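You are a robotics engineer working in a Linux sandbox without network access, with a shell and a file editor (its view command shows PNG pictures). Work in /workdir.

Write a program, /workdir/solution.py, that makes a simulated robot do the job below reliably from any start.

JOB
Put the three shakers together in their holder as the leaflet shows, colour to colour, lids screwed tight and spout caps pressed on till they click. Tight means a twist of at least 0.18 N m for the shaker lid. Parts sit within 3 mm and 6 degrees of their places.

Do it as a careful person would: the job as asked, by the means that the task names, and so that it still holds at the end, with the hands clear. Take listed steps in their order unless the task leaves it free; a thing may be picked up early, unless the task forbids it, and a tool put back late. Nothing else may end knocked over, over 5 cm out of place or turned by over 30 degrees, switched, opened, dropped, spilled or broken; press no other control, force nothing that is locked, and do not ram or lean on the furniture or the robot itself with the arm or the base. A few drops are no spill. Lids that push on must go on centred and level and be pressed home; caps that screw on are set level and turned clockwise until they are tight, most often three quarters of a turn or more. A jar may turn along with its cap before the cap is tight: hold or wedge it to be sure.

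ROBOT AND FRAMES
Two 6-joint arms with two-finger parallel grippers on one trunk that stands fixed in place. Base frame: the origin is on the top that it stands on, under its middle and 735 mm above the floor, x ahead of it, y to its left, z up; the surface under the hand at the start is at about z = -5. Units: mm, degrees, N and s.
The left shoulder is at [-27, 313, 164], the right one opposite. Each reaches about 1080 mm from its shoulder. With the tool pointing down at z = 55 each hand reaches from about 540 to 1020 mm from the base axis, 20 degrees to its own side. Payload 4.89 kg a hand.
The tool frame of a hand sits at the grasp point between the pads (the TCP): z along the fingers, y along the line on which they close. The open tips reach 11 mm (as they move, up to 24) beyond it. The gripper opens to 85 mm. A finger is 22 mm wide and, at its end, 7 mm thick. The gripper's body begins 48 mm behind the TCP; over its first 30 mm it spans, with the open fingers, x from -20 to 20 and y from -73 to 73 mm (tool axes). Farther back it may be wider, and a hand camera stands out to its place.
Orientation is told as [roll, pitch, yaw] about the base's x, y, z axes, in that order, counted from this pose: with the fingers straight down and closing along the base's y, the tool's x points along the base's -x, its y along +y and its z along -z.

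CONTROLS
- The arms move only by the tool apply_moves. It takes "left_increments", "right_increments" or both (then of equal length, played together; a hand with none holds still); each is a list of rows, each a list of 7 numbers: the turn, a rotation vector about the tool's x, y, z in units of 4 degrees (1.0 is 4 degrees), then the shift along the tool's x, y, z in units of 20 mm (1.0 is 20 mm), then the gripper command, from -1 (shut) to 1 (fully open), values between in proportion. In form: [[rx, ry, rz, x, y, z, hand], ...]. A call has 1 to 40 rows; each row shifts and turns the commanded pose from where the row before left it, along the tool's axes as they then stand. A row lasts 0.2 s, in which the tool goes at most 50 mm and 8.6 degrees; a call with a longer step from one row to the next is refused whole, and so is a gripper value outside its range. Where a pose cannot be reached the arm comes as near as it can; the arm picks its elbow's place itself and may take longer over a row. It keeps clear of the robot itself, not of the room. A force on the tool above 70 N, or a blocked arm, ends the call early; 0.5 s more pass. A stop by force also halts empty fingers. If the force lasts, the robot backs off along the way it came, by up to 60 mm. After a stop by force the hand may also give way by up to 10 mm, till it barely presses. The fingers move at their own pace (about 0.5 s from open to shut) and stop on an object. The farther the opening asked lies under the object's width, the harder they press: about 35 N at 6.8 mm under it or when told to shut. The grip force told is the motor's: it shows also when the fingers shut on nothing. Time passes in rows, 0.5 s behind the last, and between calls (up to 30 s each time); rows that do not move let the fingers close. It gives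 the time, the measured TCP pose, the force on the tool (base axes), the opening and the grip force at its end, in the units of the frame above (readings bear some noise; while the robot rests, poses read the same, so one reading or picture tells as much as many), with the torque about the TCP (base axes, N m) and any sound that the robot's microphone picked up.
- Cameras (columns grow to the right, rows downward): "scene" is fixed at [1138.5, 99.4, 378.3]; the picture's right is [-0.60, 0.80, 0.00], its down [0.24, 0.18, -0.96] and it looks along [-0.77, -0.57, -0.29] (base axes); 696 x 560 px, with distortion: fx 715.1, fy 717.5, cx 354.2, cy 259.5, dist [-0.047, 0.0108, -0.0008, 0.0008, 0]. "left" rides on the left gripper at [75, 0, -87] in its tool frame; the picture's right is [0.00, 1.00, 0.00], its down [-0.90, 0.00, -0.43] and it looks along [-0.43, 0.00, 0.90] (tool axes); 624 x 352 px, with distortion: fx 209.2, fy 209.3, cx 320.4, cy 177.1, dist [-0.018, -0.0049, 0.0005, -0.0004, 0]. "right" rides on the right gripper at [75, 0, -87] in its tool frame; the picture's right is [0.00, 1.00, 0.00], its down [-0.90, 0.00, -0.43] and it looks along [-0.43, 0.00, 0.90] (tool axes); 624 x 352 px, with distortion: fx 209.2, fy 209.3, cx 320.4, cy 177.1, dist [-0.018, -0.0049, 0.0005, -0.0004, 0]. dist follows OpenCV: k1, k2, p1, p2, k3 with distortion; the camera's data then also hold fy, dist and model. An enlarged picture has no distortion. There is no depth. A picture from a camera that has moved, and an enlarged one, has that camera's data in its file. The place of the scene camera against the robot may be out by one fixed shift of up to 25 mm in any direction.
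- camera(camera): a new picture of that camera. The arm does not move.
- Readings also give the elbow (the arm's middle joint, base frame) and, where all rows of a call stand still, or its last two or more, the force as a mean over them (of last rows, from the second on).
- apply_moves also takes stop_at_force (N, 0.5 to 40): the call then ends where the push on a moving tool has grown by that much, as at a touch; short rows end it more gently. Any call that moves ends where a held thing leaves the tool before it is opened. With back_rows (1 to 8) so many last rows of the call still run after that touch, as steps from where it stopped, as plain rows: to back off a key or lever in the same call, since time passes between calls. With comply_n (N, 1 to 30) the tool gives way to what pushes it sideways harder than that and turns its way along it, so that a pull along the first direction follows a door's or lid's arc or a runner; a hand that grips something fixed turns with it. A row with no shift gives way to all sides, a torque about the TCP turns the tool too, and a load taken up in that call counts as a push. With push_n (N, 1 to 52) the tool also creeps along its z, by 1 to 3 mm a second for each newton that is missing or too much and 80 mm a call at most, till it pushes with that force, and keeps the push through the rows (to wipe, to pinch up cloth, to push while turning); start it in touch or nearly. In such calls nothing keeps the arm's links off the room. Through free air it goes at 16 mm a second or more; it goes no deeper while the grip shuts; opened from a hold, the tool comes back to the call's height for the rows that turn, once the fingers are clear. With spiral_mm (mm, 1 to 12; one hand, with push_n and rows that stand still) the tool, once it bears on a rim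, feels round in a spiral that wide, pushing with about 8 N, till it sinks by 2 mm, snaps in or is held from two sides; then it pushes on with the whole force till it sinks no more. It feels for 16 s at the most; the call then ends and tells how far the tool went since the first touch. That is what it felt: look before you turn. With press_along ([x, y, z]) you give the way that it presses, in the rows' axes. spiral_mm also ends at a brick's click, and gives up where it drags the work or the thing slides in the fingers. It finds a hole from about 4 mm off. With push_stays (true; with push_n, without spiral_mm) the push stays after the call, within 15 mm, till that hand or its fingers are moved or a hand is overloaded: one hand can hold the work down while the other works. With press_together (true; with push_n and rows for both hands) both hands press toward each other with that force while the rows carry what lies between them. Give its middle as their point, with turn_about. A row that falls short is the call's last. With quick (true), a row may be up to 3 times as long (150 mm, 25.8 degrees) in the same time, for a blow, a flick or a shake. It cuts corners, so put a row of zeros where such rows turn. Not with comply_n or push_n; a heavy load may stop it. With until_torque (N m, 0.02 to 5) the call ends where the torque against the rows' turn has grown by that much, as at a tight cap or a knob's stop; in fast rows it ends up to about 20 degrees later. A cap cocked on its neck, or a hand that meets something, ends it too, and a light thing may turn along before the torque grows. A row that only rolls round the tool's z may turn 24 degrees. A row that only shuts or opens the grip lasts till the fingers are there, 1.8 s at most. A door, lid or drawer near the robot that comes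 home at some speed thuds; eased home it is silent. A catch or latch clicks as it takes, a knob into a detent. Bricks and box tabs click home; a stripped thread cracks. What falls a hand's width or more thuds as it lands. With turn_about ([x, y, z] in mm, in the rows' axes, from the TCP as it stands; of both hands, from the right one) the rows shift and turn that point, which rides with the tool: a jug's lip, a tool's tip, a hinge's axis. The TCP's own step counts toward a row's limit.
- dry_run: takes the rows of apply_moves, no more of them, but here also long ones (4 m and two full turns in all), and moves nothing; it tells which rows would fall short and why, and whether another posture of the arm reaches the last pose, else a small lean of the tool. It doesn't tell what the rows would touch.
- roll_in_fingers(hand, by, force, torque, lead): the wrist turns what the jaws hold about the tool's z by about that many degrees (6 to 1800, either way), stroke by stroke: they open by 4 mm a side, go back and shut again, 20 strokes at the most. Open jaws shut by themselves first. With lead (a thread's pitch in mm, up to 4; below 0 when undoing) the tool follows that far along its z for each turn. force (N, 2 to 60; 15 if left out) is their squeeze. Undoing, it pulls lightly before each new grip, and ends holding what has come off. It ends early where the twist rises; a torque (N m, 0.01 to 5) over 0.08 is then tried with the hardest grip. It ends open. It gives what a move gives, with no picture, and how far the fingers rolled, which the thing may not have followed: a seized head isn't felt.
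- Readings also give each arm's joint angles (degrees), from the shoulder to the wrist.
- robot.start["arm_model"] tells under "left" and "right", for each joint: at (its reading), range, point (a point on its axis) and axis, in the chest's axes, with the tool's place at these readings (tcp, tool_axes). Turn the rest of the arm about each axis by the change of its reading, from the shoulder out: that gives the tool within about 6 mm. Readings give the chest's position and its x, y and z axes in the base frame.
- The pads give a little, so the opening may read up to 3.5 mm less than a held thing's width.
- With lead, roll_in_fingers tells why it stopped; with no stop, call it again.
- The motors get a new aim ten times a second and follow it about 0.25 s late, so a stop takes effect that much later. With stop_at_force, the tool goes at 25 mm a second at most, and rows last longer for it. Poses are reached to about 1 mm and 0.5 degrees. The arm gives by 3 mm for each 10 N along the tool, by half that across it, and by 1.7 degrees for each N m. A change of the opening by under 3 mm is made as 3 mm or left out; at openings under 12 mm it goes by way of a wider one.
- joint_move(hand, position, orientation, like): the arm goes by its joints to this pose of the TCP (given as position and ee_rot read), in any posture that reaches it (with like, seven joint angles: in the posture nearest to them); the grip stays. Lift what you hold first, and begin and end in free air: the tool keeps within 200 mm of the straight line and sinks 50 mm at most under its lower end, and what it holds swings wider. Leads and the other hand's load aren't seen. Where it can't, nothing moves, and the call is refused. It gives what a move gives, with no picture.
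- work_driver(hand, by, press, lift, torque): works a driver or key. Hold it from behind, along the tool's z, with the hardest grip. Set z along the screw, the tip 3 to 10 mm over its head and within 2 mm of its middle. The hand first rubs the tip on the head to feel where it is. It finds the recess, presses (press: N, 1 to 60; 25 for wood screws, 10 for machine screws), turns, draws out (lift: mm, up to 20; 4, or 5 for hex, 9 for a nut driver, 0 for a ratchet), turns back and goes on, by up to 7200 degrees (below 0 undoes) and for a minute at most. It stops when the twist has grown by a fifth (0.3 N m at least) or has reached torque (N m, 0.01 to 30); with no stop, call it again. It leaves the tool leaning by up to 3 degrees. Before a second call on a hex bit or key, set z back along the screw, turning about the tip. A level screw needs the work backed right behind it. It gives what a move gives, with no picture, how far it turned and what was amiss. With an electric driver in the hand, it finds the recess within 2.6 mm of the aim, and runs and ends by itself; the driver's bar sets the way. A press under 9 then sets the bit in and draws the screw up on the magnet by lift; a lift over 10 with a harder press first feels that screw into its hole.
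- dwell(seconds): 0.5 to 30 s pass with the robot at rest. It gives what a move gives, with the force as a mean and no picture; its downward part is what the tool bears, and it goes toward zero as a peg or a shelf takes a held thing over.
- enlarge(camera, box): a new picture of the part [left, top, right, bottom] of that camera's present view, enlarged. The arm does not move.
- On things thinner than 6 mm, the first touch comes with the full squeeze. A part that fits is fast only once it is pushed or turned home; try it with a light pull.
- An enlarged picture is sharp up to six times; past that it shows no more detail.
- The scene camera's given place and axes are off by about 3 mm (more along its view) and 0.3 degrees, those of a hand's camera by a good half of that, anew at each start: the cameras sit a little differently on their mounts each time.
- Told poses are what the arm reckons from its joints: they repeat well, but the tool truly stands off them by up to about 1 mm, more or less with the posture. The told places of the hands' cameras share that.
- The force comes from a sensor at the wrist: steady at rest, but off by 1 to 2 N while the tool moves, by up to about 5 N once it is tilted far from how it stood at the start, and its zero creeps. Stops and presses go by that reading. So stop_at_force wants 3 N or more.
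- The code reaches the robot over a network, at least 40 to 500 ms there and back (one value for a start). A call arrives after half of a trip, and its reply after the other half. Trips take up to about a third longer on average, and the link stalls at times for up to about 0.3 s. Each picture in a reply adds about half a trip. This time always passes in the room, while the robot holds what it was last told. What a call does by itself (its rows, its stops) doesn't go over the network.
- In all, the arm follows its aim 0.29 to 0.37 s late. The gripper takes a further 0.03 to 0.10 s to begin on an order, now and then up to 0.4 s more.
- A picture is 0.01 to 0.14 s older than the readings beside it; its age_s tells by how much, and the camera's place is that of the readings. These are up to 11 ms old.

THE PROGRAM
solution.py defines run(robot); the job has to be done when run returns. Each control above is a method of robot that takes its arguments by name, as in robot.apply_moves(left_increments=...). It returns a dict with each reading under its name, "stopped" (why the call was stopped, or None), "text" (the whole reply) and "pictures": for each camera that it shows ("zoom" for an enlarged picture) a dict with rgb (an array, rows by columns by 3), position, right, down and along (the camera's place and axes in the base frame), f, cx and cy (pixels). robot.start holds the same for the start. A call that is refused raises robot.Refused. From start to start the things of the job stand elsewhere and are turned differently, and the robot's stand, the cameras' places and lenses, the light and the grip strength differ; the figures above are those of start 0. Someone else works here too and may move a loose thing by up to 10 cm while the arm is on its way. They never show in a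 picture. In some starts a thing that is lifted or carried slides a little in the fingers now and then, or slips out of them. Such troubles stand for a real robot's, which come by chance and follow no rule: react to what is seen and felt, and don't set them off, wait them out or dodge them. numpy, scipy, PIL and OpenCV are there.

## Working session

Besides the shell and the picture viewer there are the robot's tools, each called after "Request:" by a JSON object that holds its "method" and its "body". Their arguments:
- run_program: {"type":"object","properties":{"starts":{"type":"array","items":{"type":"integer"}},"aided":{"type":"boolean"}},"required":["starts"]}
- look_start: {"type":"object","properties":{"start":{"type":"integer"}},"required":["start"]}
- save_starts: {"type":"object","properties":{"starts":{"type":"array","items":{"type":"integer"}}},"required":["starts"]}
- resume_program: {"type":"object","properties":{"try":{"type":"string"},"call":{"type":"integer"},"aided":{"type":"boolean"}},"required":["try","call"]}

Start 0 reads:
time: 0.0
left_position: [466.4, -86.6, 315.2]
left_ee_rot: [-0.1, 0.0, 0.1]
left_ft_force: [0.0, 0.0, 0.0]
left_ft_torque: [0.0, 0.0, 0.0]
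left_finger_gap: 85.3
left_gripper_force: 0.1
left_joint angles: [39.4, 19.7, 0.0, 71.3, 91.1, 90.0, 39.4]
left_elbow: [166.0, 324.1, 564.0]
right_position: [502.5, -553.4, 255.6]
right_ee_rot: [0.0, -0.1, 0.0]
right_ft_force: [0.0, 0.0, 0.0]
right_ft_torque: [0.0, 0.0, 0.0]
right_finger_gap: 85.3
right_gripper_force: 0.0
right_joint angles: [-33.7, -5.4, 0.0, 108.6, 103.3, 90.0, -33.7]
right_elbow: [31.0, -391.9, 586.9]
chest position: [-0.0, -0.1, 164.0]
chest axes: [[1.0, 0.0004, 0.0], [-0.0004, 1.0, 0.0], [0.0, 0.0, 1.0]]
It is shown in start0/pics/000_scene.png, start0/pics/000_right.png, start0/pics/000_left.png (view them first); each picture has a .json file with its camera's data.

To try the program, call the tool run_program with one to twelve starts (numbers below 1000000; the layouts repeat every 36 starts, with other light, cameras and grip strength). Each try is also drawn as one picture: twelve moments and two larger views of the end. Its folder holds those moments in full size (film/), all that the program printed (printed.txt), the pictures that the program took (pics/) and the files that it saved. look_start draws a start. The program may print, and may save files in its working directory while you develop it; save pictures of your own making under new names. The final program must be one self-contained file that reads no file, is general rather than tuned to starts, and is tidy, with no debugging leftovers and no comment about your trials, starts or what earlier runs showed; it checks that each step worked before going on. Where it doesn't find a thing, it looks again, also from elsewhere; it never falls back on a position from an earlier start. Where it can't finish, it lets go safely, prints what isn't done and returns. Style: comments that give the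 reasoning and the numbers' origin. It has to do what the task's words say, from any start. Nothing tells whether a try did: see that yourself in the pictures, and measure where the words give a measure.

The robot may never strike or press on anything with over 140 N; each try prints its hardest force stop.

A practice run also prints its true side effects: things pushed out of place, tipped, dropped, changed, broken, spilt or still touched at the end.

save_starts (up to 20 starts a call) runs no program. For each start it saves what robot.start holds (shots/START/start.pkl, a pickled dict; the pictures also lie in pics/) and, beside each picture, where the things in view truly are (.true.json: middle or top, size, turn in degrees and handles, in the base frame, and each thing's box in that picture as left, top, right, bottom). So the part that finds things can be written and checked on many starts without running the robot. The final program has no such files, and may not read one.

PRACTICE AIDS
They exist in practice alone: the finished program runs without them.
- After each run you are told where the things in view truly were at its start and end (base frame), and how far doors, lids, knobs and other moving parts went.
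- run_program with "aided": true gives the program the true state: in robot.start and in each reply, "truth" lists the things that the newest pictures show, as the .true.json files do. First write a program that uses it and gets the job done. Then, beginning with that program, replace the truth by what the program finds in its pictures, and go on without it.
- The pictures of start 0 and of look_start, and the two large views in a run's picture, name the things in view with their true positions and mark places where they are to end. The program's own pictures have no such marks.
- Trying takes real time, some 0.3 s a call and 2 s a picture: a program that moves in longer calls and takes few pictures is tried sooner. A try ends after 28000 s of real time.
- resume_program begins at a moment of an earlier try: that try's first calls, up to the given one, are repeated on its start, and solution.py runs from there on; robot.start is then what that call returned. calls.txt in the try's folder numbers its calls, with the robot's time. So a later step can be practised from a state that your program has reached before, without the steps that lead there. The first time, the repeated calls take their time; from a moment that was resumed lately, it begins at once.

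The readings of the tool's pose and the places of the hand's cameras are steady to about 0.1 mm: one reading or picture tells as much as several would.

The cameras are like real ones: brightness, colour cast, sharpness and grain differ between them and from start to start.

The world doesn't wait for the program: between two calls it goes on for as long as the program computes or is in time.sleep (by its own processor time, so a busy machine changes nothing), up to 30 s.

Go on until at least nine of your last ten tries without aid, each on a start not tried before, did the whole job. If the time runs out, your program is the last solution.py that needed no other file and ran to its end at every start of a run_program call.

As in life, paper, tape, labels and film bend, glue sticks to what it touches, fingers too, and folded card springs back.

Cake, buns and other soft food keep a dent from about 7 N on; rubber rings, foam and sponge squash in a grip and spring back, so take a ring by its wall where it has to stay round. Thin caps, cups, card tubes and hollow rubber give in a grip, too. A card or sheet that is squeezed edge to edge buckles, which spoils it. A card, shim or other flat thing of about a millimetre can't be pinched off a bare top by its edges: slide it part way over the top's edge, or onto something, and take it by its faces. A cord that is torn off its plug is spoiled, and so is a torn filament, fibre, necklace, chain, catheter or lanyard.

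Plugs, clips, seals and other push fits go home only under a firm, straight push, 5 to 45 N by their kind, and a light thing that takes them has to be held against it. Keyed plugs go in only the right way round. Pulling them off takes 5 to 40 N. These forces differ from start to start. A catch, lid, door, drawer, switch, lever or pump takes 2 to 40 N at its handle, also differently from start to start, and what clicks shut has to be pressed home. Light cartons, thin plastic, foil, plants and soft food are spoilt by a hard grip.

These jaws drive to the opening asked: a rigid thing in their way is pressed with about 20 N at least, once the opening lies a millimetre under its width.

```bash
cd /workdir; ls -laR . | head -50; cat start0/pics/*.json; nproc; python3 -c "import cv2, scipy, numpy; print(cv2.__version__, scipy.__version__, numpy.__version__)"; pip list 2>/dev/null
```

```text
.:
total 16
drwxr-xr-x  4 agent agent 4096 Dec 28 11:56 .
drwxr-xr-x 22 root  root  4096 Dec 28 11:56 ..
drwxr-xr-x  2 agent agent 4096 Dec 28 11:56 pics
drwxr-xr-x  3 agent agent 4096 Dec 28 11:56 start0

./pics:
total 8
drwxr-xr-x 2 agent agent 4096 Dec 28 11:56 .
drwxr-xr-x 4 agent agent 4096 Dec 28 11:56 ..

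./start0:
total 12
drwxr-xr-x 3 agent agent 4096 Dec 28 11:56 .
drwxr-xr-x 4 agent agent 4096 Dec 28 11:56 ..
drwxr-xr-x 2 agent agent 4096 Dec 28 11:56 pics

./start0/pics:
total 1280
drwxr-xr-x 2 agent agent   4096 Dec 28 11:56 .
drwxr-xr-x 3 agent agent   4096 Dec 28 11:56 ..
-rw-r--r-- 1 agent agent    268 Jan  1  1970 000_left.json
-rw-r--r-- 1 agent agent 345292 Jan  1  1970 000_left.png
-rw-r--r-- 1 agent agent    271 Jan  1  1970 000_right.json
-rw-r--r-- 1 agent agent 326747 Jan  1  1970 000_right.png
-rw-r--r-- 1 agent agent    273 Jan  1  1970 000_scene.json
-rw-r--r-- 1 agent agent 612800 Jan  1  1970 000_scene.png
{"position": [390.5, -86.3, 401.7], "right": [0.0002, 1.0, 0.0001], "down": [0.9028, -0.0002, 0.4302], "along": [0.4302, -0.0, -0.9028], "f": 209.2, "cx": 320.4, "cy": 177.1, "fy": 209.3, "dist": [-0.018, -0.0049, 0.0005, -0.0004, 0], "model": "radial", "age_s": 0.05}{"position": [427.8, -552.6, 342.8], "right": [0.001, 1.0, 0.0014], "down": [0.9024, -0.0016, 0.4309], "along": [0.4309, 0.0008, -0.9024], "f": 209.2, "cx": 320.4, "cy": 177.1, "fy": 209.3, "dist": [-0.018, -0.0049, 0.0005, -0.0004, 0], "model": "radial", "age_s": 0.044}{"position": [1138.5, 99.4, 378.3], "right": [-0.5982, 0.8013, 0.0], "down": [0.2355, 0.1758, -0.9558], "along": [-0.7659, -0.5718, -0.2939], "f": 715.1, "cx": 354.2, "cy": 259.5, "fy": 717.5, "dist": [-0.047, 0.0108, -0.0008, 0.0008, 0], "model": "radial", "age_s": 0.073}2
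4.12.0 1.16.1 2.3.5
```

View /workdir/start0/pics/000_scene.png

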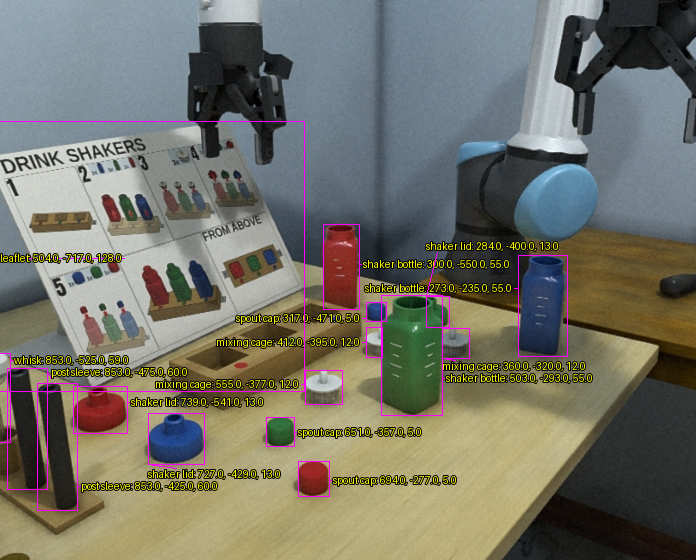

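View /workdir/start0/pics/000_right.png

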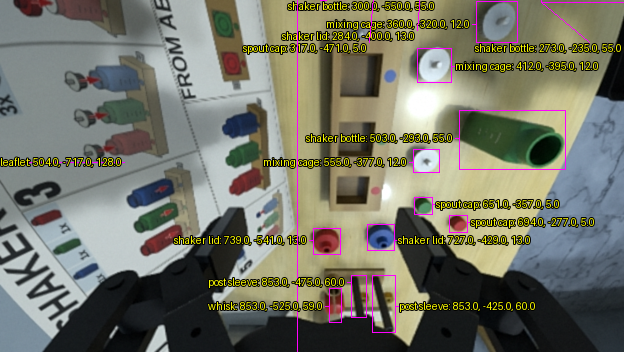

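View /workdir/start0/pics/000_left.png

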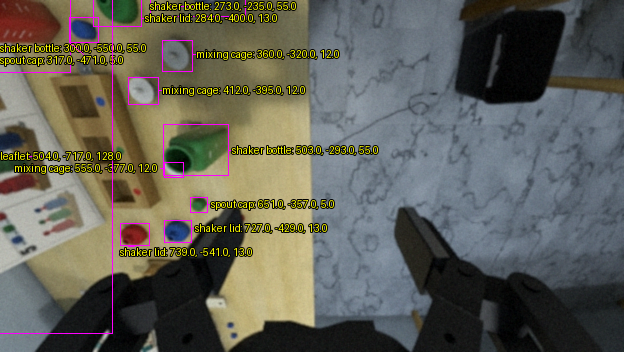

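Request:
{"method": "save_starts", "body": {"starts": [0,1,2,3,4,5,6,7,8,9,10,11,12,13,14,15,16,17,18,19]}}

```text
shots/0: start.pkl, pics/000_scene.true.json, pics/000_right.true.json, pics/000_left.true.json
shots/1: start.pkl, pics/000_scene.true.json, pics/000_right.true.json, pics/000_left.true.json
shots/2: start.pkl, pics/000_scene.true.json, pics/000_right.true.json, pics/000_left.true.json
shots/3: start.pkl, pics/000_scene.true.json, pics/000_right.true.json, pics/000_left.true.json
shots/4: start.pkl, pics/000_scene.true.json, pics/000_right.true.json, pics/000_left.true.json
shots/5: start.pkl, pics/000_scene.true.json, pics/000_right.true.json, pics/000_left.true.json
shots/6: start.pkl, pics/000_scene.true.json, pics/000_right.true.json, pics/000_left.true.json
shots/7: start.pkl, pics/000_scene.true.json, pics/000_right.true.json, pics/000_left.true.json
shots/8: start.pkl, pics/000_scene.true.json, pics/000_right.true.json, pics/000_left.true.json
shots/9: start.pkl, pics/000_scene.true.json, pics/000_right.true.json, pics/000_left.true.json
shots/10: start.pkl, pics/000_scene.true.json, pics/000_right.true.json, pics/000_left.true.json
shots/11: start.pkl, pics/000_scene.true.json, pics/000_right.true.json, pics/000_left.true.json
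shots/12: start.pkl, pics/000_scene.true.json, pics/000_right.true.json, pics/000_left.true.json
shots/13: start.pkl, pics/000_scene.true.json, pics/000_right.true.json, pics/000_left.true.json
shots/14: start.pkl, pics/000_scene.true.json, pics/000_right.true.json, pics/000_left.true.json
shots/15: start.pkl, pics/000_scene.true.json, pics/000_right.true.json, pics/000_left.true.json
shots/16: start.pkl, pics/000_scene.true.json, pics/000_right.true.json, pics/000_left.true.json
shots/17: start.pkl, pics/000_scene.true.json, pics/000_right.true.json, pics/000_left.true.json
shots/18: start.pkl, pics/000_scene.true.json, pics/000_right.true.json, pics/000_left.true.json
shots/19: start.pkl, pics/000_scene.true.json, pics/000_right.true.json, pics/000_left.true.json
```

Request:
{"method": "look_start", "body": {"start": 1}}

```text
time: 0.0
left_position: [474.6, -10.1, 272.1]
left_ee_rot: [0.0, 0.0, 0.0]
left_ft_force: [0.0, 0.0, 0.0]
left_ft_torque: [0.0, 0.0, 0.0]
left_finger_gap: 85.2
left_gripper_force: 0.0
left_joint angles: [33.1, 13.0, 0.0, 86.5, 99.5, 90.0, 33.1]
left_elbow: [136.0, 362.1, 578.0]
right_position: [172.2, -811.8, 313.9]
right_ee_rot: [-0.1, 0.1, 0.1]
right_ft_force: [0.0, 0.0, 0.0]
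right_ft_torque: [0.0, 0.0, 0.0]
right_finger_gap: 85.2
right_gripper_force: 0.0
right_joint angles: [-93.2, -14.6, 0.0, 107.4, 93.0, 90.1, -93.3]
right_elbow: [72.9, -314.0, 575.0]
chest position: [0.0, -0.1, 163.9]
chest axes: [[1.0, 0.0, 0.0], [0.0, 1.0, 0.0], [0.0, 0.0, 1.0]]
pictures: runs/002_start1/pics/000_scene.png, runs/002_start1/pics/000_right.png, runs/002_start1/pics/000_left.png
```

Request:
{"method": "save_starts", "body": {"starts": [20,21,22,23,24,25,26,27,28,29,30,31,32,33,34,35]}}

```text
shots/20: start.pkl, pics/000_scene.true.json, pics/000_right.true.json, pics/000_left.true.json
shots/21: start.pkl, pics/000_scene.true.json, pics/000_right.true.json, pics/000_left.true.json
shots/22: start.pkl, pics/000_scene.true.json, pics/000_right.true.json, pics/000_left.true.json
shots/23: start.pkl, pics/000_scene.true.json, pics/000_right.true.json, pics/000_left.true.json
shots/24: start.pkl, pics/000_scene.true.json, pics/000_right.true.json, pics/000_left.true.json
shots/25: start.pkl, pics/000_scene.true.json, pics/000_right.true.json, pics/000_left.true.json
shots/26: start.pkl, pics/000_scene.true.json, pics/000_right.true.json, pics/000_left.true.json
shots/27: start.pkl, pics/000_scene.true.json, pics/000_right.true.json, pics/000_left.true.json
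shots/28: start.pkl, pics/000_scene.true.json, pics/000_right.true.json, pics/000_left.true.json
shots/29: start.pkl, pics/000_scene.true.json, pics/000_right.true.json, pics/000_left.true.json
shots/30: start.pkl, pics/000_scene.true.json, pics/000_right.true.json, pics/000_left.true.json
shots/31: start.pkl, pics/000_scene.true.json, pics/000_right.true.json, pics/000_left.true.json
shots/32: start.pkl, pics/000_scene.true.json, pics/000_right.true.json, pics/000_left.true.json
shots/33: start.pkl, pics/000_scene.true.json, pics/000_right.true.json, pics/000_left.true.json
shots/34: start.pkl, pics/000_scene.true.json, pics/000_right.true.json, pics/000_left.true.json
shots/35: start.pkl, pics/000_scene.true.json, pics/000_right.true.json, pics/000_left.true.json
```

```bash
cd /workdir; cat shots/0/pics/000_scene.true.json; echo; python3 -c "
import pickle
d=pickle.load(open('shots/0/start.pkl','rb'))
for k,v in d.items():
    if k=='pictures':
        for c,p in v.items(): print(c,{a:(b if a!='rgb' else b.shape) for a,b in p.items()})
    else: print(k,':',v)
"
```

```text
{"time_s": 0.0, "things": [{"name": "shaker bottle", "centre": [300.0, -550.0, 55.0], "size": [52.0, 52.0, 120.0], "yaw": 122.0, "tilt": 0, "foot_top_z": [-5.0, 115.0], "box": [323, 224, 359, 309]}, {"name": "mixing cage", "centre": [360.0, -320.0, 12.0], "size": [42.0, 42.0, 34.0], "yaw": -168.0, "tilt": 0, "foot_top_z": [-5.0, 29.0], "box": [442, 328, 469, 358]}, {"name": "shaker bottle", "centre": [503.0, -293.0, 55.0], "size": [52.0, 52.0, 120.0], "yaw": 82.0, "tilt": 0, "foot_top_z": [-5.0, 115.0], "box": [381, 295, 442, 415]}, {"name": "mixing cage", "centre": [555.0, -377.0, 12.0], "size": [42.0, 42.0, 34.0], "yaw": 172.0, "tilt": 0, "foot_top_z": [-5.0, 29.0], "box": [305, 370, 342, 404]},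 {"name": "shaker bottle", "centre": [273.0, -235.0, 55.0], "size": [52.0, 52.0, 120.0], "yaw": -76.0, "tilt": 0, "foot_top_z": [-5.0, 115.0], "box": [518, 255, 567, 356]}, {"name": "mixing cage", "centre": [412.0, -395.0, 12.0], "size": [42.0, 42.0, 34.0], "yaw": -5.0, "tilt": 0, "foot_top_z": [-5.0, 29.0], "box": [366, 327, 382, 357]}, {"name": "shaker lid", "centre": [739.0, -541.0, 13.0], "size": [54.0, 54.0, 35.0], "yaw": 70.0, "tilt": 0, "foot_top_z": [-5.0, 30.0], "box": [73, 386, 127, 433]}, {"name": "spout cap", "centre": [694.0, -277.0, 5.0], "size": [28.0, 28.0, 19.0], "yaw": 10.0, "tilt": 0, "foot_top_z": [-5.0, 14.0], "box": [298, 461, 329, 496]}, {"name": "shaker lid", "centre": [284.0, -400.0, 13.0], "size": [54.0, 54.0, 35.0], "yaw": 70.0, "tilt": 0, "foot_top_z": [-5.0, 30.0], "box": [426, 296, 449, 327]}, {"name": "spout cap", "centre": [651.0, -357.0, 5.0], "size": [28.0, 28.0, 19.0], "yaw": 43.0, "tilt": 0, "foot_top_z": [-5.0, 14.0], "box": [266, 417, 294, 446]}, {"name": "shaker lid", "centre": [727.0, -429.0, 13.0], "size": [54.0, 54.0, 35.0], "yaw": 167.0, "tilt": 0, "foot_top_z": [-5.0, 30.0], "box": [148, 413, 204, 464]}, {"name": "spout cap", "centre": [317.0, -471.0, 5.0], "size": [28.0, 28.0, 19.0], "yaw": 137.0, "tilt": 0, "foot_top_z": [-5.0, 14.0], "box": [366, 302, 386, 321]}, {"name": "leaflet", "centre": [504.0, -717.0, 128.0], "size": [420.0, 193.0, 265.0], "yaw": -176.0, "tilt": 0, "foot_top_z": [-5.0, 260.0], "box": [-15, 121, 304, 391]}, {"name": "whisk", "centre": [853.0, -525.0, 59.0], "size": [30.0, 30.0, 112.0], "yaw": -180.0, "tilt": 0, "foot_top_z": [3.0, 115.0], "box": [-21, 353, 10, 442]}, {"name": "post sleeve", "centre": [853.0, -475.0, 60.0], "size": [18.0, 17.0, 114.0], "yaw": -180.0, "tilt": 0, "foot_top_z": [3.0, 117.0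], "box": [7, 368, 47, 489]}, {"name": "post sleeve", "centre": [853.0, -425.0, 60.0], "size": [18.0, 17.0, 114.0], "yaw": -180.0, "tilt": 0, "foot_top_z": [3.0, 117.0], "box": [37, 383, 77, 510]}]}
stopped : None
text : time: 0.0
left_position: [466.4, -86.6, 315.2]
left_ee_rot: [-0.1, 0.0, 0.1]
left_ft_force: [0.0, 0.0, 0.0]
left_ft_torque: [0.0, 0.0, 0.0]
left_finger_gap: 85.3
left_gripper_force: 0.1
left_joint angles: [39.4, 19.7, 0.0, 71.3, 91.1, 90.0, 39.4]
left_elbow: [166.0, 324.1, 564.0]
right_position: [502.5, -553.4, 255.6]
right_ee_rot: [0.0, -0.1, 0.0]
right_ft_force: [0.0, 0.0, 0.0]
right_ft_torque: [0.0, 0.0, 0.0]
right_finger_gap: 85.3
right_gripper_force: 0.0
right_joint angles: [-33.7, -5.4, 0.0, 108.6, 103.3, 90.0, -33.7]
right_elbow: [31.0, -391.9, 586.9]
chest position: [-0.0, -0.1, 164.0]
chest axes: [[1.0, 0.0004, 0.0], [-0.0004, 1.0, 0.0], [0.0, 0.0, 1.0]]
time : 0.0
left_position : [466.4, -86.6, 315.2]
left_ee_rot : [-0.1, 0.0, 0.1]
left_ft_force : [0.0, 0.0, 0.0]
left_ft_torque : [0.0, 0.0, 0.0]
left_finger_gap : 85.3
left_gripper_force : 0.1
left_joint angles : [39.4, 19.7, 0.0, 71.3, 91.1, 90.0, 39.4]
left_elbow : [166.0, 324.1, 564.0]
right_position : [502.5, -553.4, 255.6]
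right_ee_rot : [0.0, -0.1, 0.0]
right_ft_force : [0.0, 0.0, 0.0]
right_ft_torque : [0.0, 0.0, 0.0]
right_finger_gap : 85.3
right_gripper_force : 0.0
right_joint angles : [-33.7, -5.4, 0.0, 108.6, 103.3, 90.0, -33.7]
right_elbow : [31.0, -391.9, 586.9]
chest position : [-0.0, -0.1, 164.0]
chest axes : [[1.0, 0.0004, 0.0], [-0.0004, 1.0, 0.0], [0.0, 0.0, 1.0]]
scene {'position': array([1138.5,   99.4,  378.3]), 'right': array([-0.5982,  0.8013,  0.    ]), 'down': array([ 0.2355,  0.1758, -0.9558]), 'along': array([-0.7659, -0.5718, -0.2939]), 'f': 715.1, 'cx': 354.2, 'cy': 259.5, 'fy': 717.5, 'dist': array([-0.047 ,  0.0108, -0.0008,  0.0008,  0.    ]), 'model': 'radial', 'age_s': 0.073, 'rgb': (560, 696, 3)}
right {'position': array([ 427.8, -552.6,  342.8]), 'right': array([0.001 , 1.    , 0.0014]), 'down': array([ 0.9024, -0.0016,  0.4309]), 'along': array([ 4.309e-01,  8.000e-04, -9.024e-01]), 'f': 209.2, 'cx': 320.4, 'cy': 177.1, 'fy': 209.3, 'dist': array([-0.018 , -0.0049,  0.0005, -0.0004,  0.    ]), 'model': 'radial', 'age_s': 0.044, 'rgb': (352, 624, 3)}
left {'position': array([390.5, -86.3, 401.7]), 'right': array([2.e-04, 1.e+00, 1.e-04]), 'down': array([ 9.028e-01, -2.000e-04,  4.302e-01]), 'along': array([ 0.4302, -0.    , -0.9028]), 'f': 209.2, 'cx': 320.4, 'cy': 177.1, 'fy': 209.3, 'dist': array([-0.018 , -0.0049,  0.0005, -0.0004,  0.    ]), 'model': 'radial', 'age_s': 0.05, 'rgb': (352, 624, 3)}
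arm_model : {'left': {'at': [39.35, 19.73, 0.0, 71.26, 91.06, 89.96, 39.38], 'range': [[-170.0, 170.0], [-95.0, 112.0], [0.0, 0.0], [2.0, 164.0], [-66.0, 273.0], [-170.0, 170.0], [-175.0, 175.0]], 'point': [[60.0, 420.0, 0.0], [-27.5, 313.3, 0.0], [-27.5, 313.3, 0.0], [166.5, 323.6, 400.1], [469.6, 75.1, 393.3], [389.1, -23.1, 393.3], [466.4, -86.7, 293.5]], 'axis': [[0.0, 0.0, -1.0], [0.6341, 0.7733, 0.0], [0.0, 0.0, 0.0], [0.6341, 0.7733, 0.0], [-0.6341, -0.7733, 0.0], [0.7733, -0.6341, 0.0013], [-0.0005, 0.0014, 1.0]], 'slides': [False, False, False, False, False, False, False], 'tcp': [466.5, -86.9, 151.4], 'tool_axes': [[-1.0, -0.0005, -0.0005], [-0.0005, 1.0, -0.0014], [0.0005, -0.0014, -1.0]]}, 'right': {'at': [-33.7, -5.36, 0.0, 108.58, 103.28, 89.97, -33.69], 'range': [[-170.0, 170.0], [-95.0, 112.0], [0.0, 0.0], [2.0, 164.0], [-66.0, 273.0], [-170.0, 170.0], [-175.0, 175.0]], 'point': [[60.0, -420.0, 0.0], [136.6, -305.2, 0.0], [136.6, -305.2, 0.0], [30.8, -392.1, 423.2], [348.3, -603.9, 333.5], [418.8, -498.2, 333.5], [502.1, -553.7, 233.7]], 'axis': [[0.0, 0.0, 1.0], [0.5549, 0.8319, 0.0], [0.0, 0.0, 0.0], [0.5549, 0.8319, 0.0], [-0.5549, -0.8319, 0.0], [-0.8319, 0.5549, -0.0012], [0.0012, -0.0002, -1.0]], 'slides': [False, False, False, False, False, False, False], 'tcp': [502.3, -553.8, 91.6], 'tool_axes': [[-1.0, 0.0002, -0.0012], [0.0002, 1.0, -0.0002], [0.0012, -0.0002, -1.0]]}}
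```

View /workdir/runs/002_start1/pics/000_scene.png

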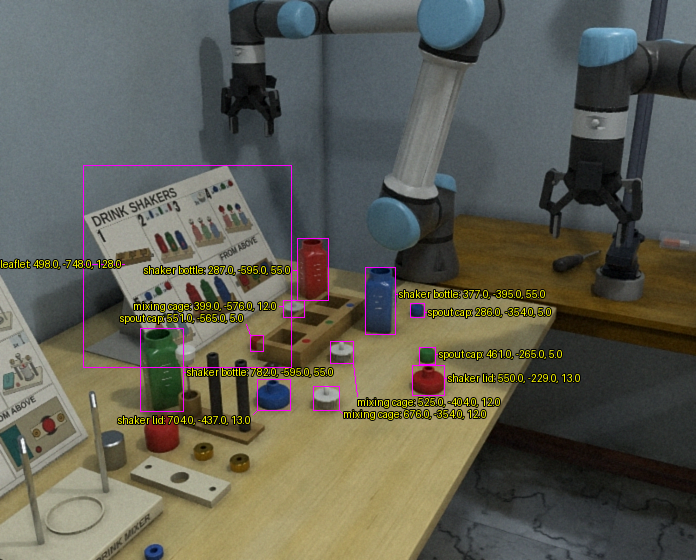

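```bash
cd /workdir; mkdir -p view; cat > sheet.py <<'E'
import pickle, numpy as np, cv2, json
from PIL import Image
for k in range(6):
    ims=[]
    for s in range(k*6,k*6+6):
        d=pickle.load(open(f'shots/{s}/start.pkl','rb'))
        im=d['pictures']['scene']['rgb'].copy()
        cv2.putText(im,str(s),(10,30),0,1,(255,255,0),2)
        ims.append(im)
    print([i.shape for i in ims])
    H=max(i.shape[0] for i in ims);W=max(i.shape[1] for i in ims)
    ims=[np.pad(i,((0,H-i.shape[0]),(0,W-i.shape[1]),(0,0))) for i in ims]
    Image.fromarray(np.vstack([np.hstack(ims[:3]),np.hstack(ims[3:])])).save(f'view/sheet{k}.png')
for s in range(36):
    d=pickle.load(open(f'shots/{s}/start.pkl','rb'))
    p=d['pictures']['scene']
    print(s,p['position'],p['along'],p['f'],d['left_position'],d['right_position'],d['left_ee_rot'],d['right_ee_rot'],d['pictures']['right']['f'],d['chest position'])
E
python3 sheet.py
```

```text
[(560, 696, 3), (560, 696, 3), (560, 696, 3), (560, 696, 3), (560, 696, 3), (560, 696, 3)]
[(560, 696, 3), (560, 696, 3), (560, 696, 3), (560, 696, 3), (560, 696, 3), (560, 696, 3)]
[(560, 696, 3), (560, 696, 3), (560, 696, 3), (560, 696, 3), (560, 696, 3), (560, 696, 3)]
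[(560, 696, 3), (560, 696, 3), (560, 696, 3), (560, 696, 3), (560, 696, 3), (560, 696, 3)]
[(560, 696, 3), (560, 696, 3), (560, 696, 3), (560, 696, 3), (560, 696, 3), (560, 696, 3)]
[(560, 696, 3), (560, 696, 3), (560, 696, 3), (560, 696, 3), (560, 696, 3), (560, 696, 3)]
0 [1138.5   99.4  378.3] [-0.7659 -0.5718 -0.2939] 715.1 [466.4, -86.6, 315.2] [502.5, -553.4, 255.6] [-0.1, 0.0, 0.1] [0.0, -0.1, 0.0] 209.2 [-0.0, -0.1, 164.0]
1 [1606.3  160.4  622.3] [-0.8435 -0.412  -0.3446] 754.9 [474.6, -10.1, 272.1] [172.2, -811.8, 313.9] [0.0, 0.0, 0.0] [-0.1, 0.1, 0.1] 209.2 [0.0, -0.1, 163.9]
2 [1295.8  -72.9  476.8] [-0.8225 -0.3776 -0.4253] 625.5 [467.4, -83.7, 352.1] [443.2, -462.6, 310.6] [0.0, 0.0, 0.0] [0.2, 0.1, 0.1] 209.2 [-0.2, -0.2, 163.9]
3 [1378.8  -36.2  399.7] [-0.8596 -0.4154 -0.2976] 660.5 [465.9, -88.9, 341.7] [149.4, -792.2, 325.0] [0.0, 0.1, 0.0] [0.0, 0.0, 0.0] 209.2 [0.0, 0.0, 164.0]
4 [1238.4  -67.3  444.4] [-0.8681 -0.3268 -0.3738] 595.8 [474.4, -2.9, 285.4] [339.3, -513.3, 249.6] [0.0, 0.2, 0.2] [-0.1, -0.1, 0.1] 209.2 [0.1, 0.0, 164.0]
5 [1228.7  -50.8  429.2] [-0.8622 -0.3461 -0.37  ] 677.2 [472.7, -42.2, 301.6] [437.5, -560.1, 303.5] [0.0, -0.1, 0.1] [0.0, -0.1, 0.1] 209.2 [-0.1, -0.0, 164.1]
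6 [1503.  -288.   348.7] [-0.9622 -0.062  -0.2653] 584.7 [470.4, -59.5, 267.5] [421.3, -478.5, 261.9] [0.0, 0.1, 0.1] [0.0, 0.0, 0.0] 209.2 [-0.1, 0.1, 164.0]
7 [1143.6  -33.6  397.1] [-0.8318 -0.4502 -0.3247] 663.0 [466.4, -91.2, 251.0] [386.4, -485.3, 326.7] [-0.1, 0.0, 0.1] [-0.1, -0.2, 0.0] 209.2 [0.1, 0.2, 164.0]
8 [1301.3  -27.1  544.3] [-0.8345 -0.3479 -0.4272] 566.5 [467.5, -81.4, 319.5] [504.7, -585.4, 255.7] [0.1, 0.0, 0.0] [-0.1, 0.0, 0.0] 209.2 [0.0, -0.2, 164.2]
9 [1164.9   70.6  460.1] [-0.7611 -0.4912 -0.4236] 644.3 [383.7, -63.0, 331.9] [407.0, -507.5, 328.4] [-0.1, -0.1, 0.1] [-0.3, -0.1, 0.2] 209.2 [-0.0, -0.0, 163.8]
10 [1291.1   29.   389.5] [-0.8392 -0.4668 -0.2789] 601.4 [560.4, -22.2, 318.1] [339.0, -902.0, 260.8] [0.0, 0.0, 0.0] [0.0, 0.1, 0.1] 209.2 [0.1, -0.1, 164.1]
11 [1222.5   51.3  482.3] [-0.7716 -0.4625 -0.4367] 703.7 [469.1, -70.9, 270.7] [433.3, -488.1, 309.0] [0.0, 0.0, 0.0] [0.0, -0.2, -0.3] 209.2 [0.1, 0.1, 164.0]
12 [1289.9 -112.1  436.6] [-0.883  -0.2824 -0.3749] 664.2 [556.9, -69.8, 308.4] [408.2, -440.9, 331.1] [0.0, -0.1, 0.1] [0.0, 0.0, 0.1] 209.2 [0.0, -0.1, 164.1]
13 [1285.6  152.4  490.4] [-0.7129 -0.5771 -0.3984] 606.6 [560.6, -20.9, 326.7] [501.5, -556.4, 336.1] [0.0, 0.1, 0.2] [0.0, -0.1, 0.0] 209.2 [-0.1, -0.1, 164.1]
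14 [999.8 304.3 518. ] [-0.5958 -0.6942 -0.4039] 620.1 [560.2, -28.4, 318.3] [317.2, -789.9, 253.3] [-0.1, -0.1, 0.0] [-0.1, 0.0, 0.1] 209.2 [-0.2, 0.1, 164.1]
15 [1344.4  -37.9  415.1] [-0.854  -0.4065 -0.3247] 573.9 [472.0, -49.2, 259.6] [483.2, -632.8, 349.5] [0.0, 0.0, 0.0] [-0.1, 0.0, 0.0] 209.2 [0.0, -0.0, 164.0]
16 [1544.5  269.8  569.1] [-0.8028 -0.4787 -0.3555] 754.9 [385.5, -46.2, 315.0] [498.1, -620.7, 302.4] [0.0, 0.0, 0.0] [0.0, -0.1, 0.0] 209.2 [-0.0, -0.1, 163.9]
17 [1232.7   96.2  322.9] [-0.8098 -0.5253 -0.2614] 667.0 [382.4, -65.4, 310.6] [494.8, -615.1, 350.7] [0.0, 0.0, 0.0] [-0.1, -0.2, 0.0] 209.2 [0.1, -0.1, 164.0]
18 [1232.5 -148.2  497.8] [-0.8424 -0.2801 -0.4603] 657.2 [468.9, -74.7, 273.5] [375.6, -475.5, 326.8] [0.0, 0.0, 0.0] [-0.2, 0.1, 0.1] 209.2 [0.1, 0.1, 163.9]
19 [1168.9   72.   517.3] [-0.7631 -0.4608 -0.4532] 621.4 [560.3, -29.6, 304.3] [504.6, -631.9, 346.6] [0.0, 0.0, 0.0] [0.0, -0.1, 0.0] 209.2 [-0.2, -0.1, 164.0]
20 [1192.7  182.4  505.5] [-0.6949 -0.6071 -0.3854] 724.3 [559.9, -36.6, 319.3] [297.0, -770.9, 327.1] [0.0, 0.0, 0.0] [0.0, 0.0, 0.0] 209.2 [-0.1, 0.3, 164.0]
21 [1369.2 -244.8  541.8] [-0.8768 -0.117  -0.4664] 618.8 [385.3, -50.4, 294.5] [319.5, -791.8, 322.8] [0.0, 0.0, 0.0] [0.0, 0.0, 0.1] 209.2 [0.0, 0.1, 164.0]
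22 [1350.2 -120.7  496.4] [-0.8684 -0.2358 -0.4361] 741.1 [386.8, -37.0, 323.6] [429.5, -480.9, 267.2] [-0.1, 0.0, 0.0] [0.0, 0.0, 0.0] 209.2 [0.0, 0.1, 164.0]
23 [1223.   -54.9  512.4] [-0.8295 -0.3429 -0.4409] 604.4 [561.1, -13.6, 329.9] [370.8, -545.3, 352.7] [0.0, 0.1, 0.0] [-0.2, -0.1, 0.0] 209.2 [-0.1, -0.0, 164.0]
24 [1299.7   19.   324.6] [-0.8456 -0.4921 -0.2067] 559.2 [473.6, -30.4, 273.7] [351.1, -888.4, 351.4] [0.0, 0.1, 0.0] [0.0, 0.0, 0.0] 209.2 [-0.0, -0.2, 164.0]
25 [1686.2    9.   445.4] [-0.9423 -0.2406 -0.2326] 754.9 [474.8, -11.1, 267.9] [143.6, -788.6, 346.4] [-0.1, 0.0, -0.1] [-0.1, 0.0, 0.1] 209.2 [-0.1, -0.1, 163.9]
26 [1204.6  121.7  550.5] [-0.7307 -0.5242 -0.4374] 611.8 [385.1, -52.1, 341.6] [302.6, -775.4, 325.4] [0.0, 0.0, 0.0] [0.0, 0.0, 0.0] 209.2 [-0.1, -0.0, 164.0]
27 [1280.1   72.3  391.4] [-0.7839 -0.5446 -0.2981] 585.7 [471.7, -56.3, 295.2] [464.6, -574.7, 351.2] [0.0, 0.0, 0.1] [-0.1, 0.0, 0.3] 209.2 [-0.0, -0.1, 164.0]
28 [1115.1  212.4  331.2] [-0.6794 -0.6961 -0.2322] 744.1 [466.5, -88.2, 245.3] [309.8, -781.1, 281.4] [0.0, 0.0, 0.0] [0.0, 0.0, 0.1] 209.2 [0.1, 0.1, 164.1]
29 [1270.1   67.4  334.2] [-0.8493 -0.4674 -0.2454] 661.6 [474.4, -18.6, 290.6] [287.1, -764.0, 338.0] [-0.1, -0.1, 0.0] [0.0, -0.1, 0.0] 209.2 [-0.2, -0.0, 164.0]
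30 [1236.2   54.2  393.7] [-0.8443 -0.446  -0.2971] 694.5 [473.2, -47.8, 272.9] [425.2, -528.6, 261.3] [0.0, -0.1, -0.2] [-0.1, 0.0, 0.1] 209.2 [-0.0, 0.0, 164.1]
31 [1207.9  123.3  447.4] [-0.7501 -0.5395 -0.3824] 661.1 [561.2, -17.5, 307.2] [434.4, -571.7, 317.1] [0.0, 0.0, 0.0] [-0.2, -0.1, 0.1] 209.2 [0.1, -0.1, 163.9]
32 [1326.6 -140.2  312.7] [-0.9586 -0.2022 -0.2006] 585.5 [384.0, -58.2, 349.1] [459.8, -554.6, 261.7] [0.0, 0.0, 0.1] [-0.1, -0.1, 0.0] 209.2 [-0.1, -0.0, 164.0]
33 [1390.7 -204.8  420.6] [-0.9185 -0.1735 -0.3552] 584.5 [468.9, -74.0, 255.7] [404.1, -500.6, 340.9] [0.0, 0.0, 0.0] [-0.1, 0.0, 0.1] 209.2 [0.0, -0.0, 163.9]
34 [1299.3 -119.7  370.7] [-0.9153 -0.2849 -0.2847] 651.4 [386.8, -35.1, 349.7] [474.8, -576.8, 266.1] [0.0, -0.1, 0.1] [-0.1, -0.1, 0.2] 209.2 [-0.1, 0.0, 163.9]
35 [1328.9   72.4  350.6] [-0.8505 -0.4601 -0.2548] 651.3 [387.6, -21.8, 330.3] [368.2, -534.4, 254.1] [0.0, 0.0, 0.0] [0.0, -0.1, 0.1] 209.2 [0.0, -0.0, 163.8]
```

View /workdir/view/sheet0.png

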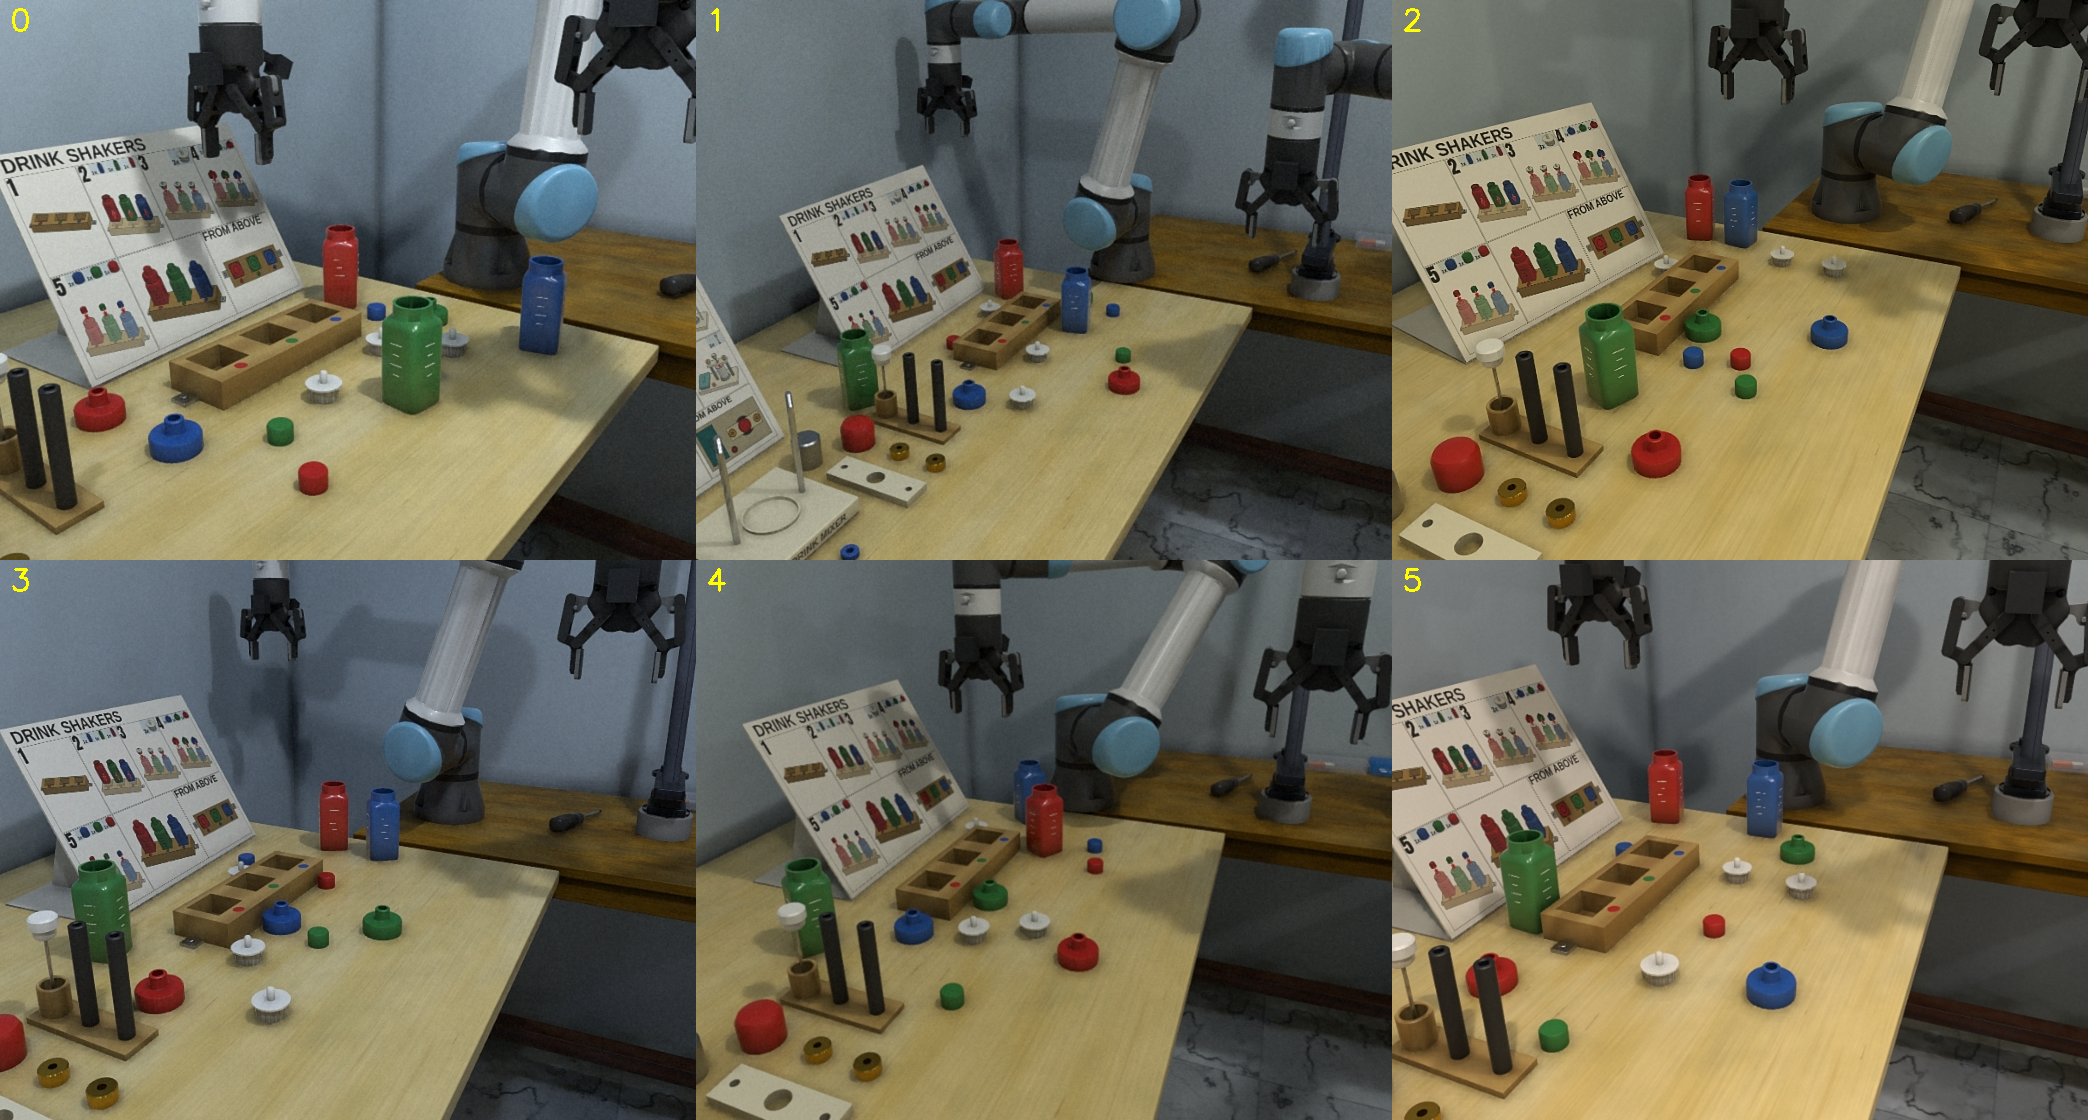

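```bash
cd /workdir; cat > alltruth.py <<'E'
import json, numpy as np, cv2
from collections import defaultdict
T={}
for s in range(36):
    th={}
    for c in ['scene','right','left']:
        for t in json.load(open(f'shots/{s}/pics/000_{c}.true.json'))['things']:
            th[(t['name'],tuple(t['centre']))]=t
    T[s]=list(th.values())
json.dump(T,open('truth.json','w'))
by=defaultdict(list)
for s in T:
    for t in T[s]: by[t['name']].append(t['centre']+[t['yaw']]+t['size']+t['foot_top_z'])
for n,v in by.items():
    v=np.array(v); print(n,len(v),v.min(0),v.max(0))
tiles=[]
for s in T:
    im=np.full((260,340,3),255,np.uint8)
    P=lambda x,y:(int((x-150)/3),int((-y-120)/3))
    for t in T[s]:
        c=t['centre'];col={'shaker bottle':(0,0,255),'shaker lid':(0,150,0),'spout cap':(255,0,0),'mixing cage':(150,150,150)}.get(t['name'],(0,0,0))
        if t['name'] in('shaker bottle','leaflet') or col==(0,0,0):
            a=np.radians(t['yaw']);R=np.array([[np.cos(a),-np.sin(a)],[np.sin(a),np.cos(a)]])
            pts=[P(*(np.array(c[:2])+R@(np.array(t['size'][:2])/2*k))) for k in [(1,1),(1,-1),(-1,-1),(-1,1)]]
            cv2.polylines(im,[np.array(pts)],True,col,1)
        else: cv2.circle(im,P(*c[:2]),int(t['size'][0]/6),col,-1)
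    cv2.putText(im,str(s),(3,15),0,.5,(0,0,0));cv2.rectangle(im,(0,0),(339,259),(0,0,0))
    tiles.append(im)
cv2.imwrite('view/maps.png',np.vstack([np.hstack(tiles[i*6:i*6+6]) for i in range(6)]))
E
python3 alltruth.py
```

```text
shaker bottle 108 [ 193. -645.   55. -179.   52.   52.  120.   -5.  115.] [ 897. -190.   55.  179.   52.   52.  120.   -5.  115.]
mixing cage 108 [ 206. -676.   12. -177.   42.   42.   34.   -5.   29.] [ 868. -230.   12.  179.   42.   42.   34.   -5.   29.]
shaker lid 108 [ 188. -693.   13. -180.   54.   54.   35.   -5.   30.] [ 951. -212.   13.  173.   54.   54.   35.   -5.   30.]
spout cap 107 [ 260. -656.    5. -169.   28.   28.   19.   -5.   14.] [ 869. -230.    5.  179.   28.   28.   19.   -5.   14.]
leaflet 33 [ 394. -800.  128. -180.  420.  193.  265.   -5.  260.] [ 656. -668.  128.  180.  420.  193.  265.   -5.  260.]
whisk 5 [ 803. -525.   59. -180.   30.   30.  112.    3.  115.] [ 853. -525.   59. -180.   30.   30.  112.    3.  115.]
post sleeve 8 [ 803. -475.   60. -180.   18.   17.  114.    3.  117.] [ 853. -425.   60. -180.   18.   17.  114.    3.  117.]
```

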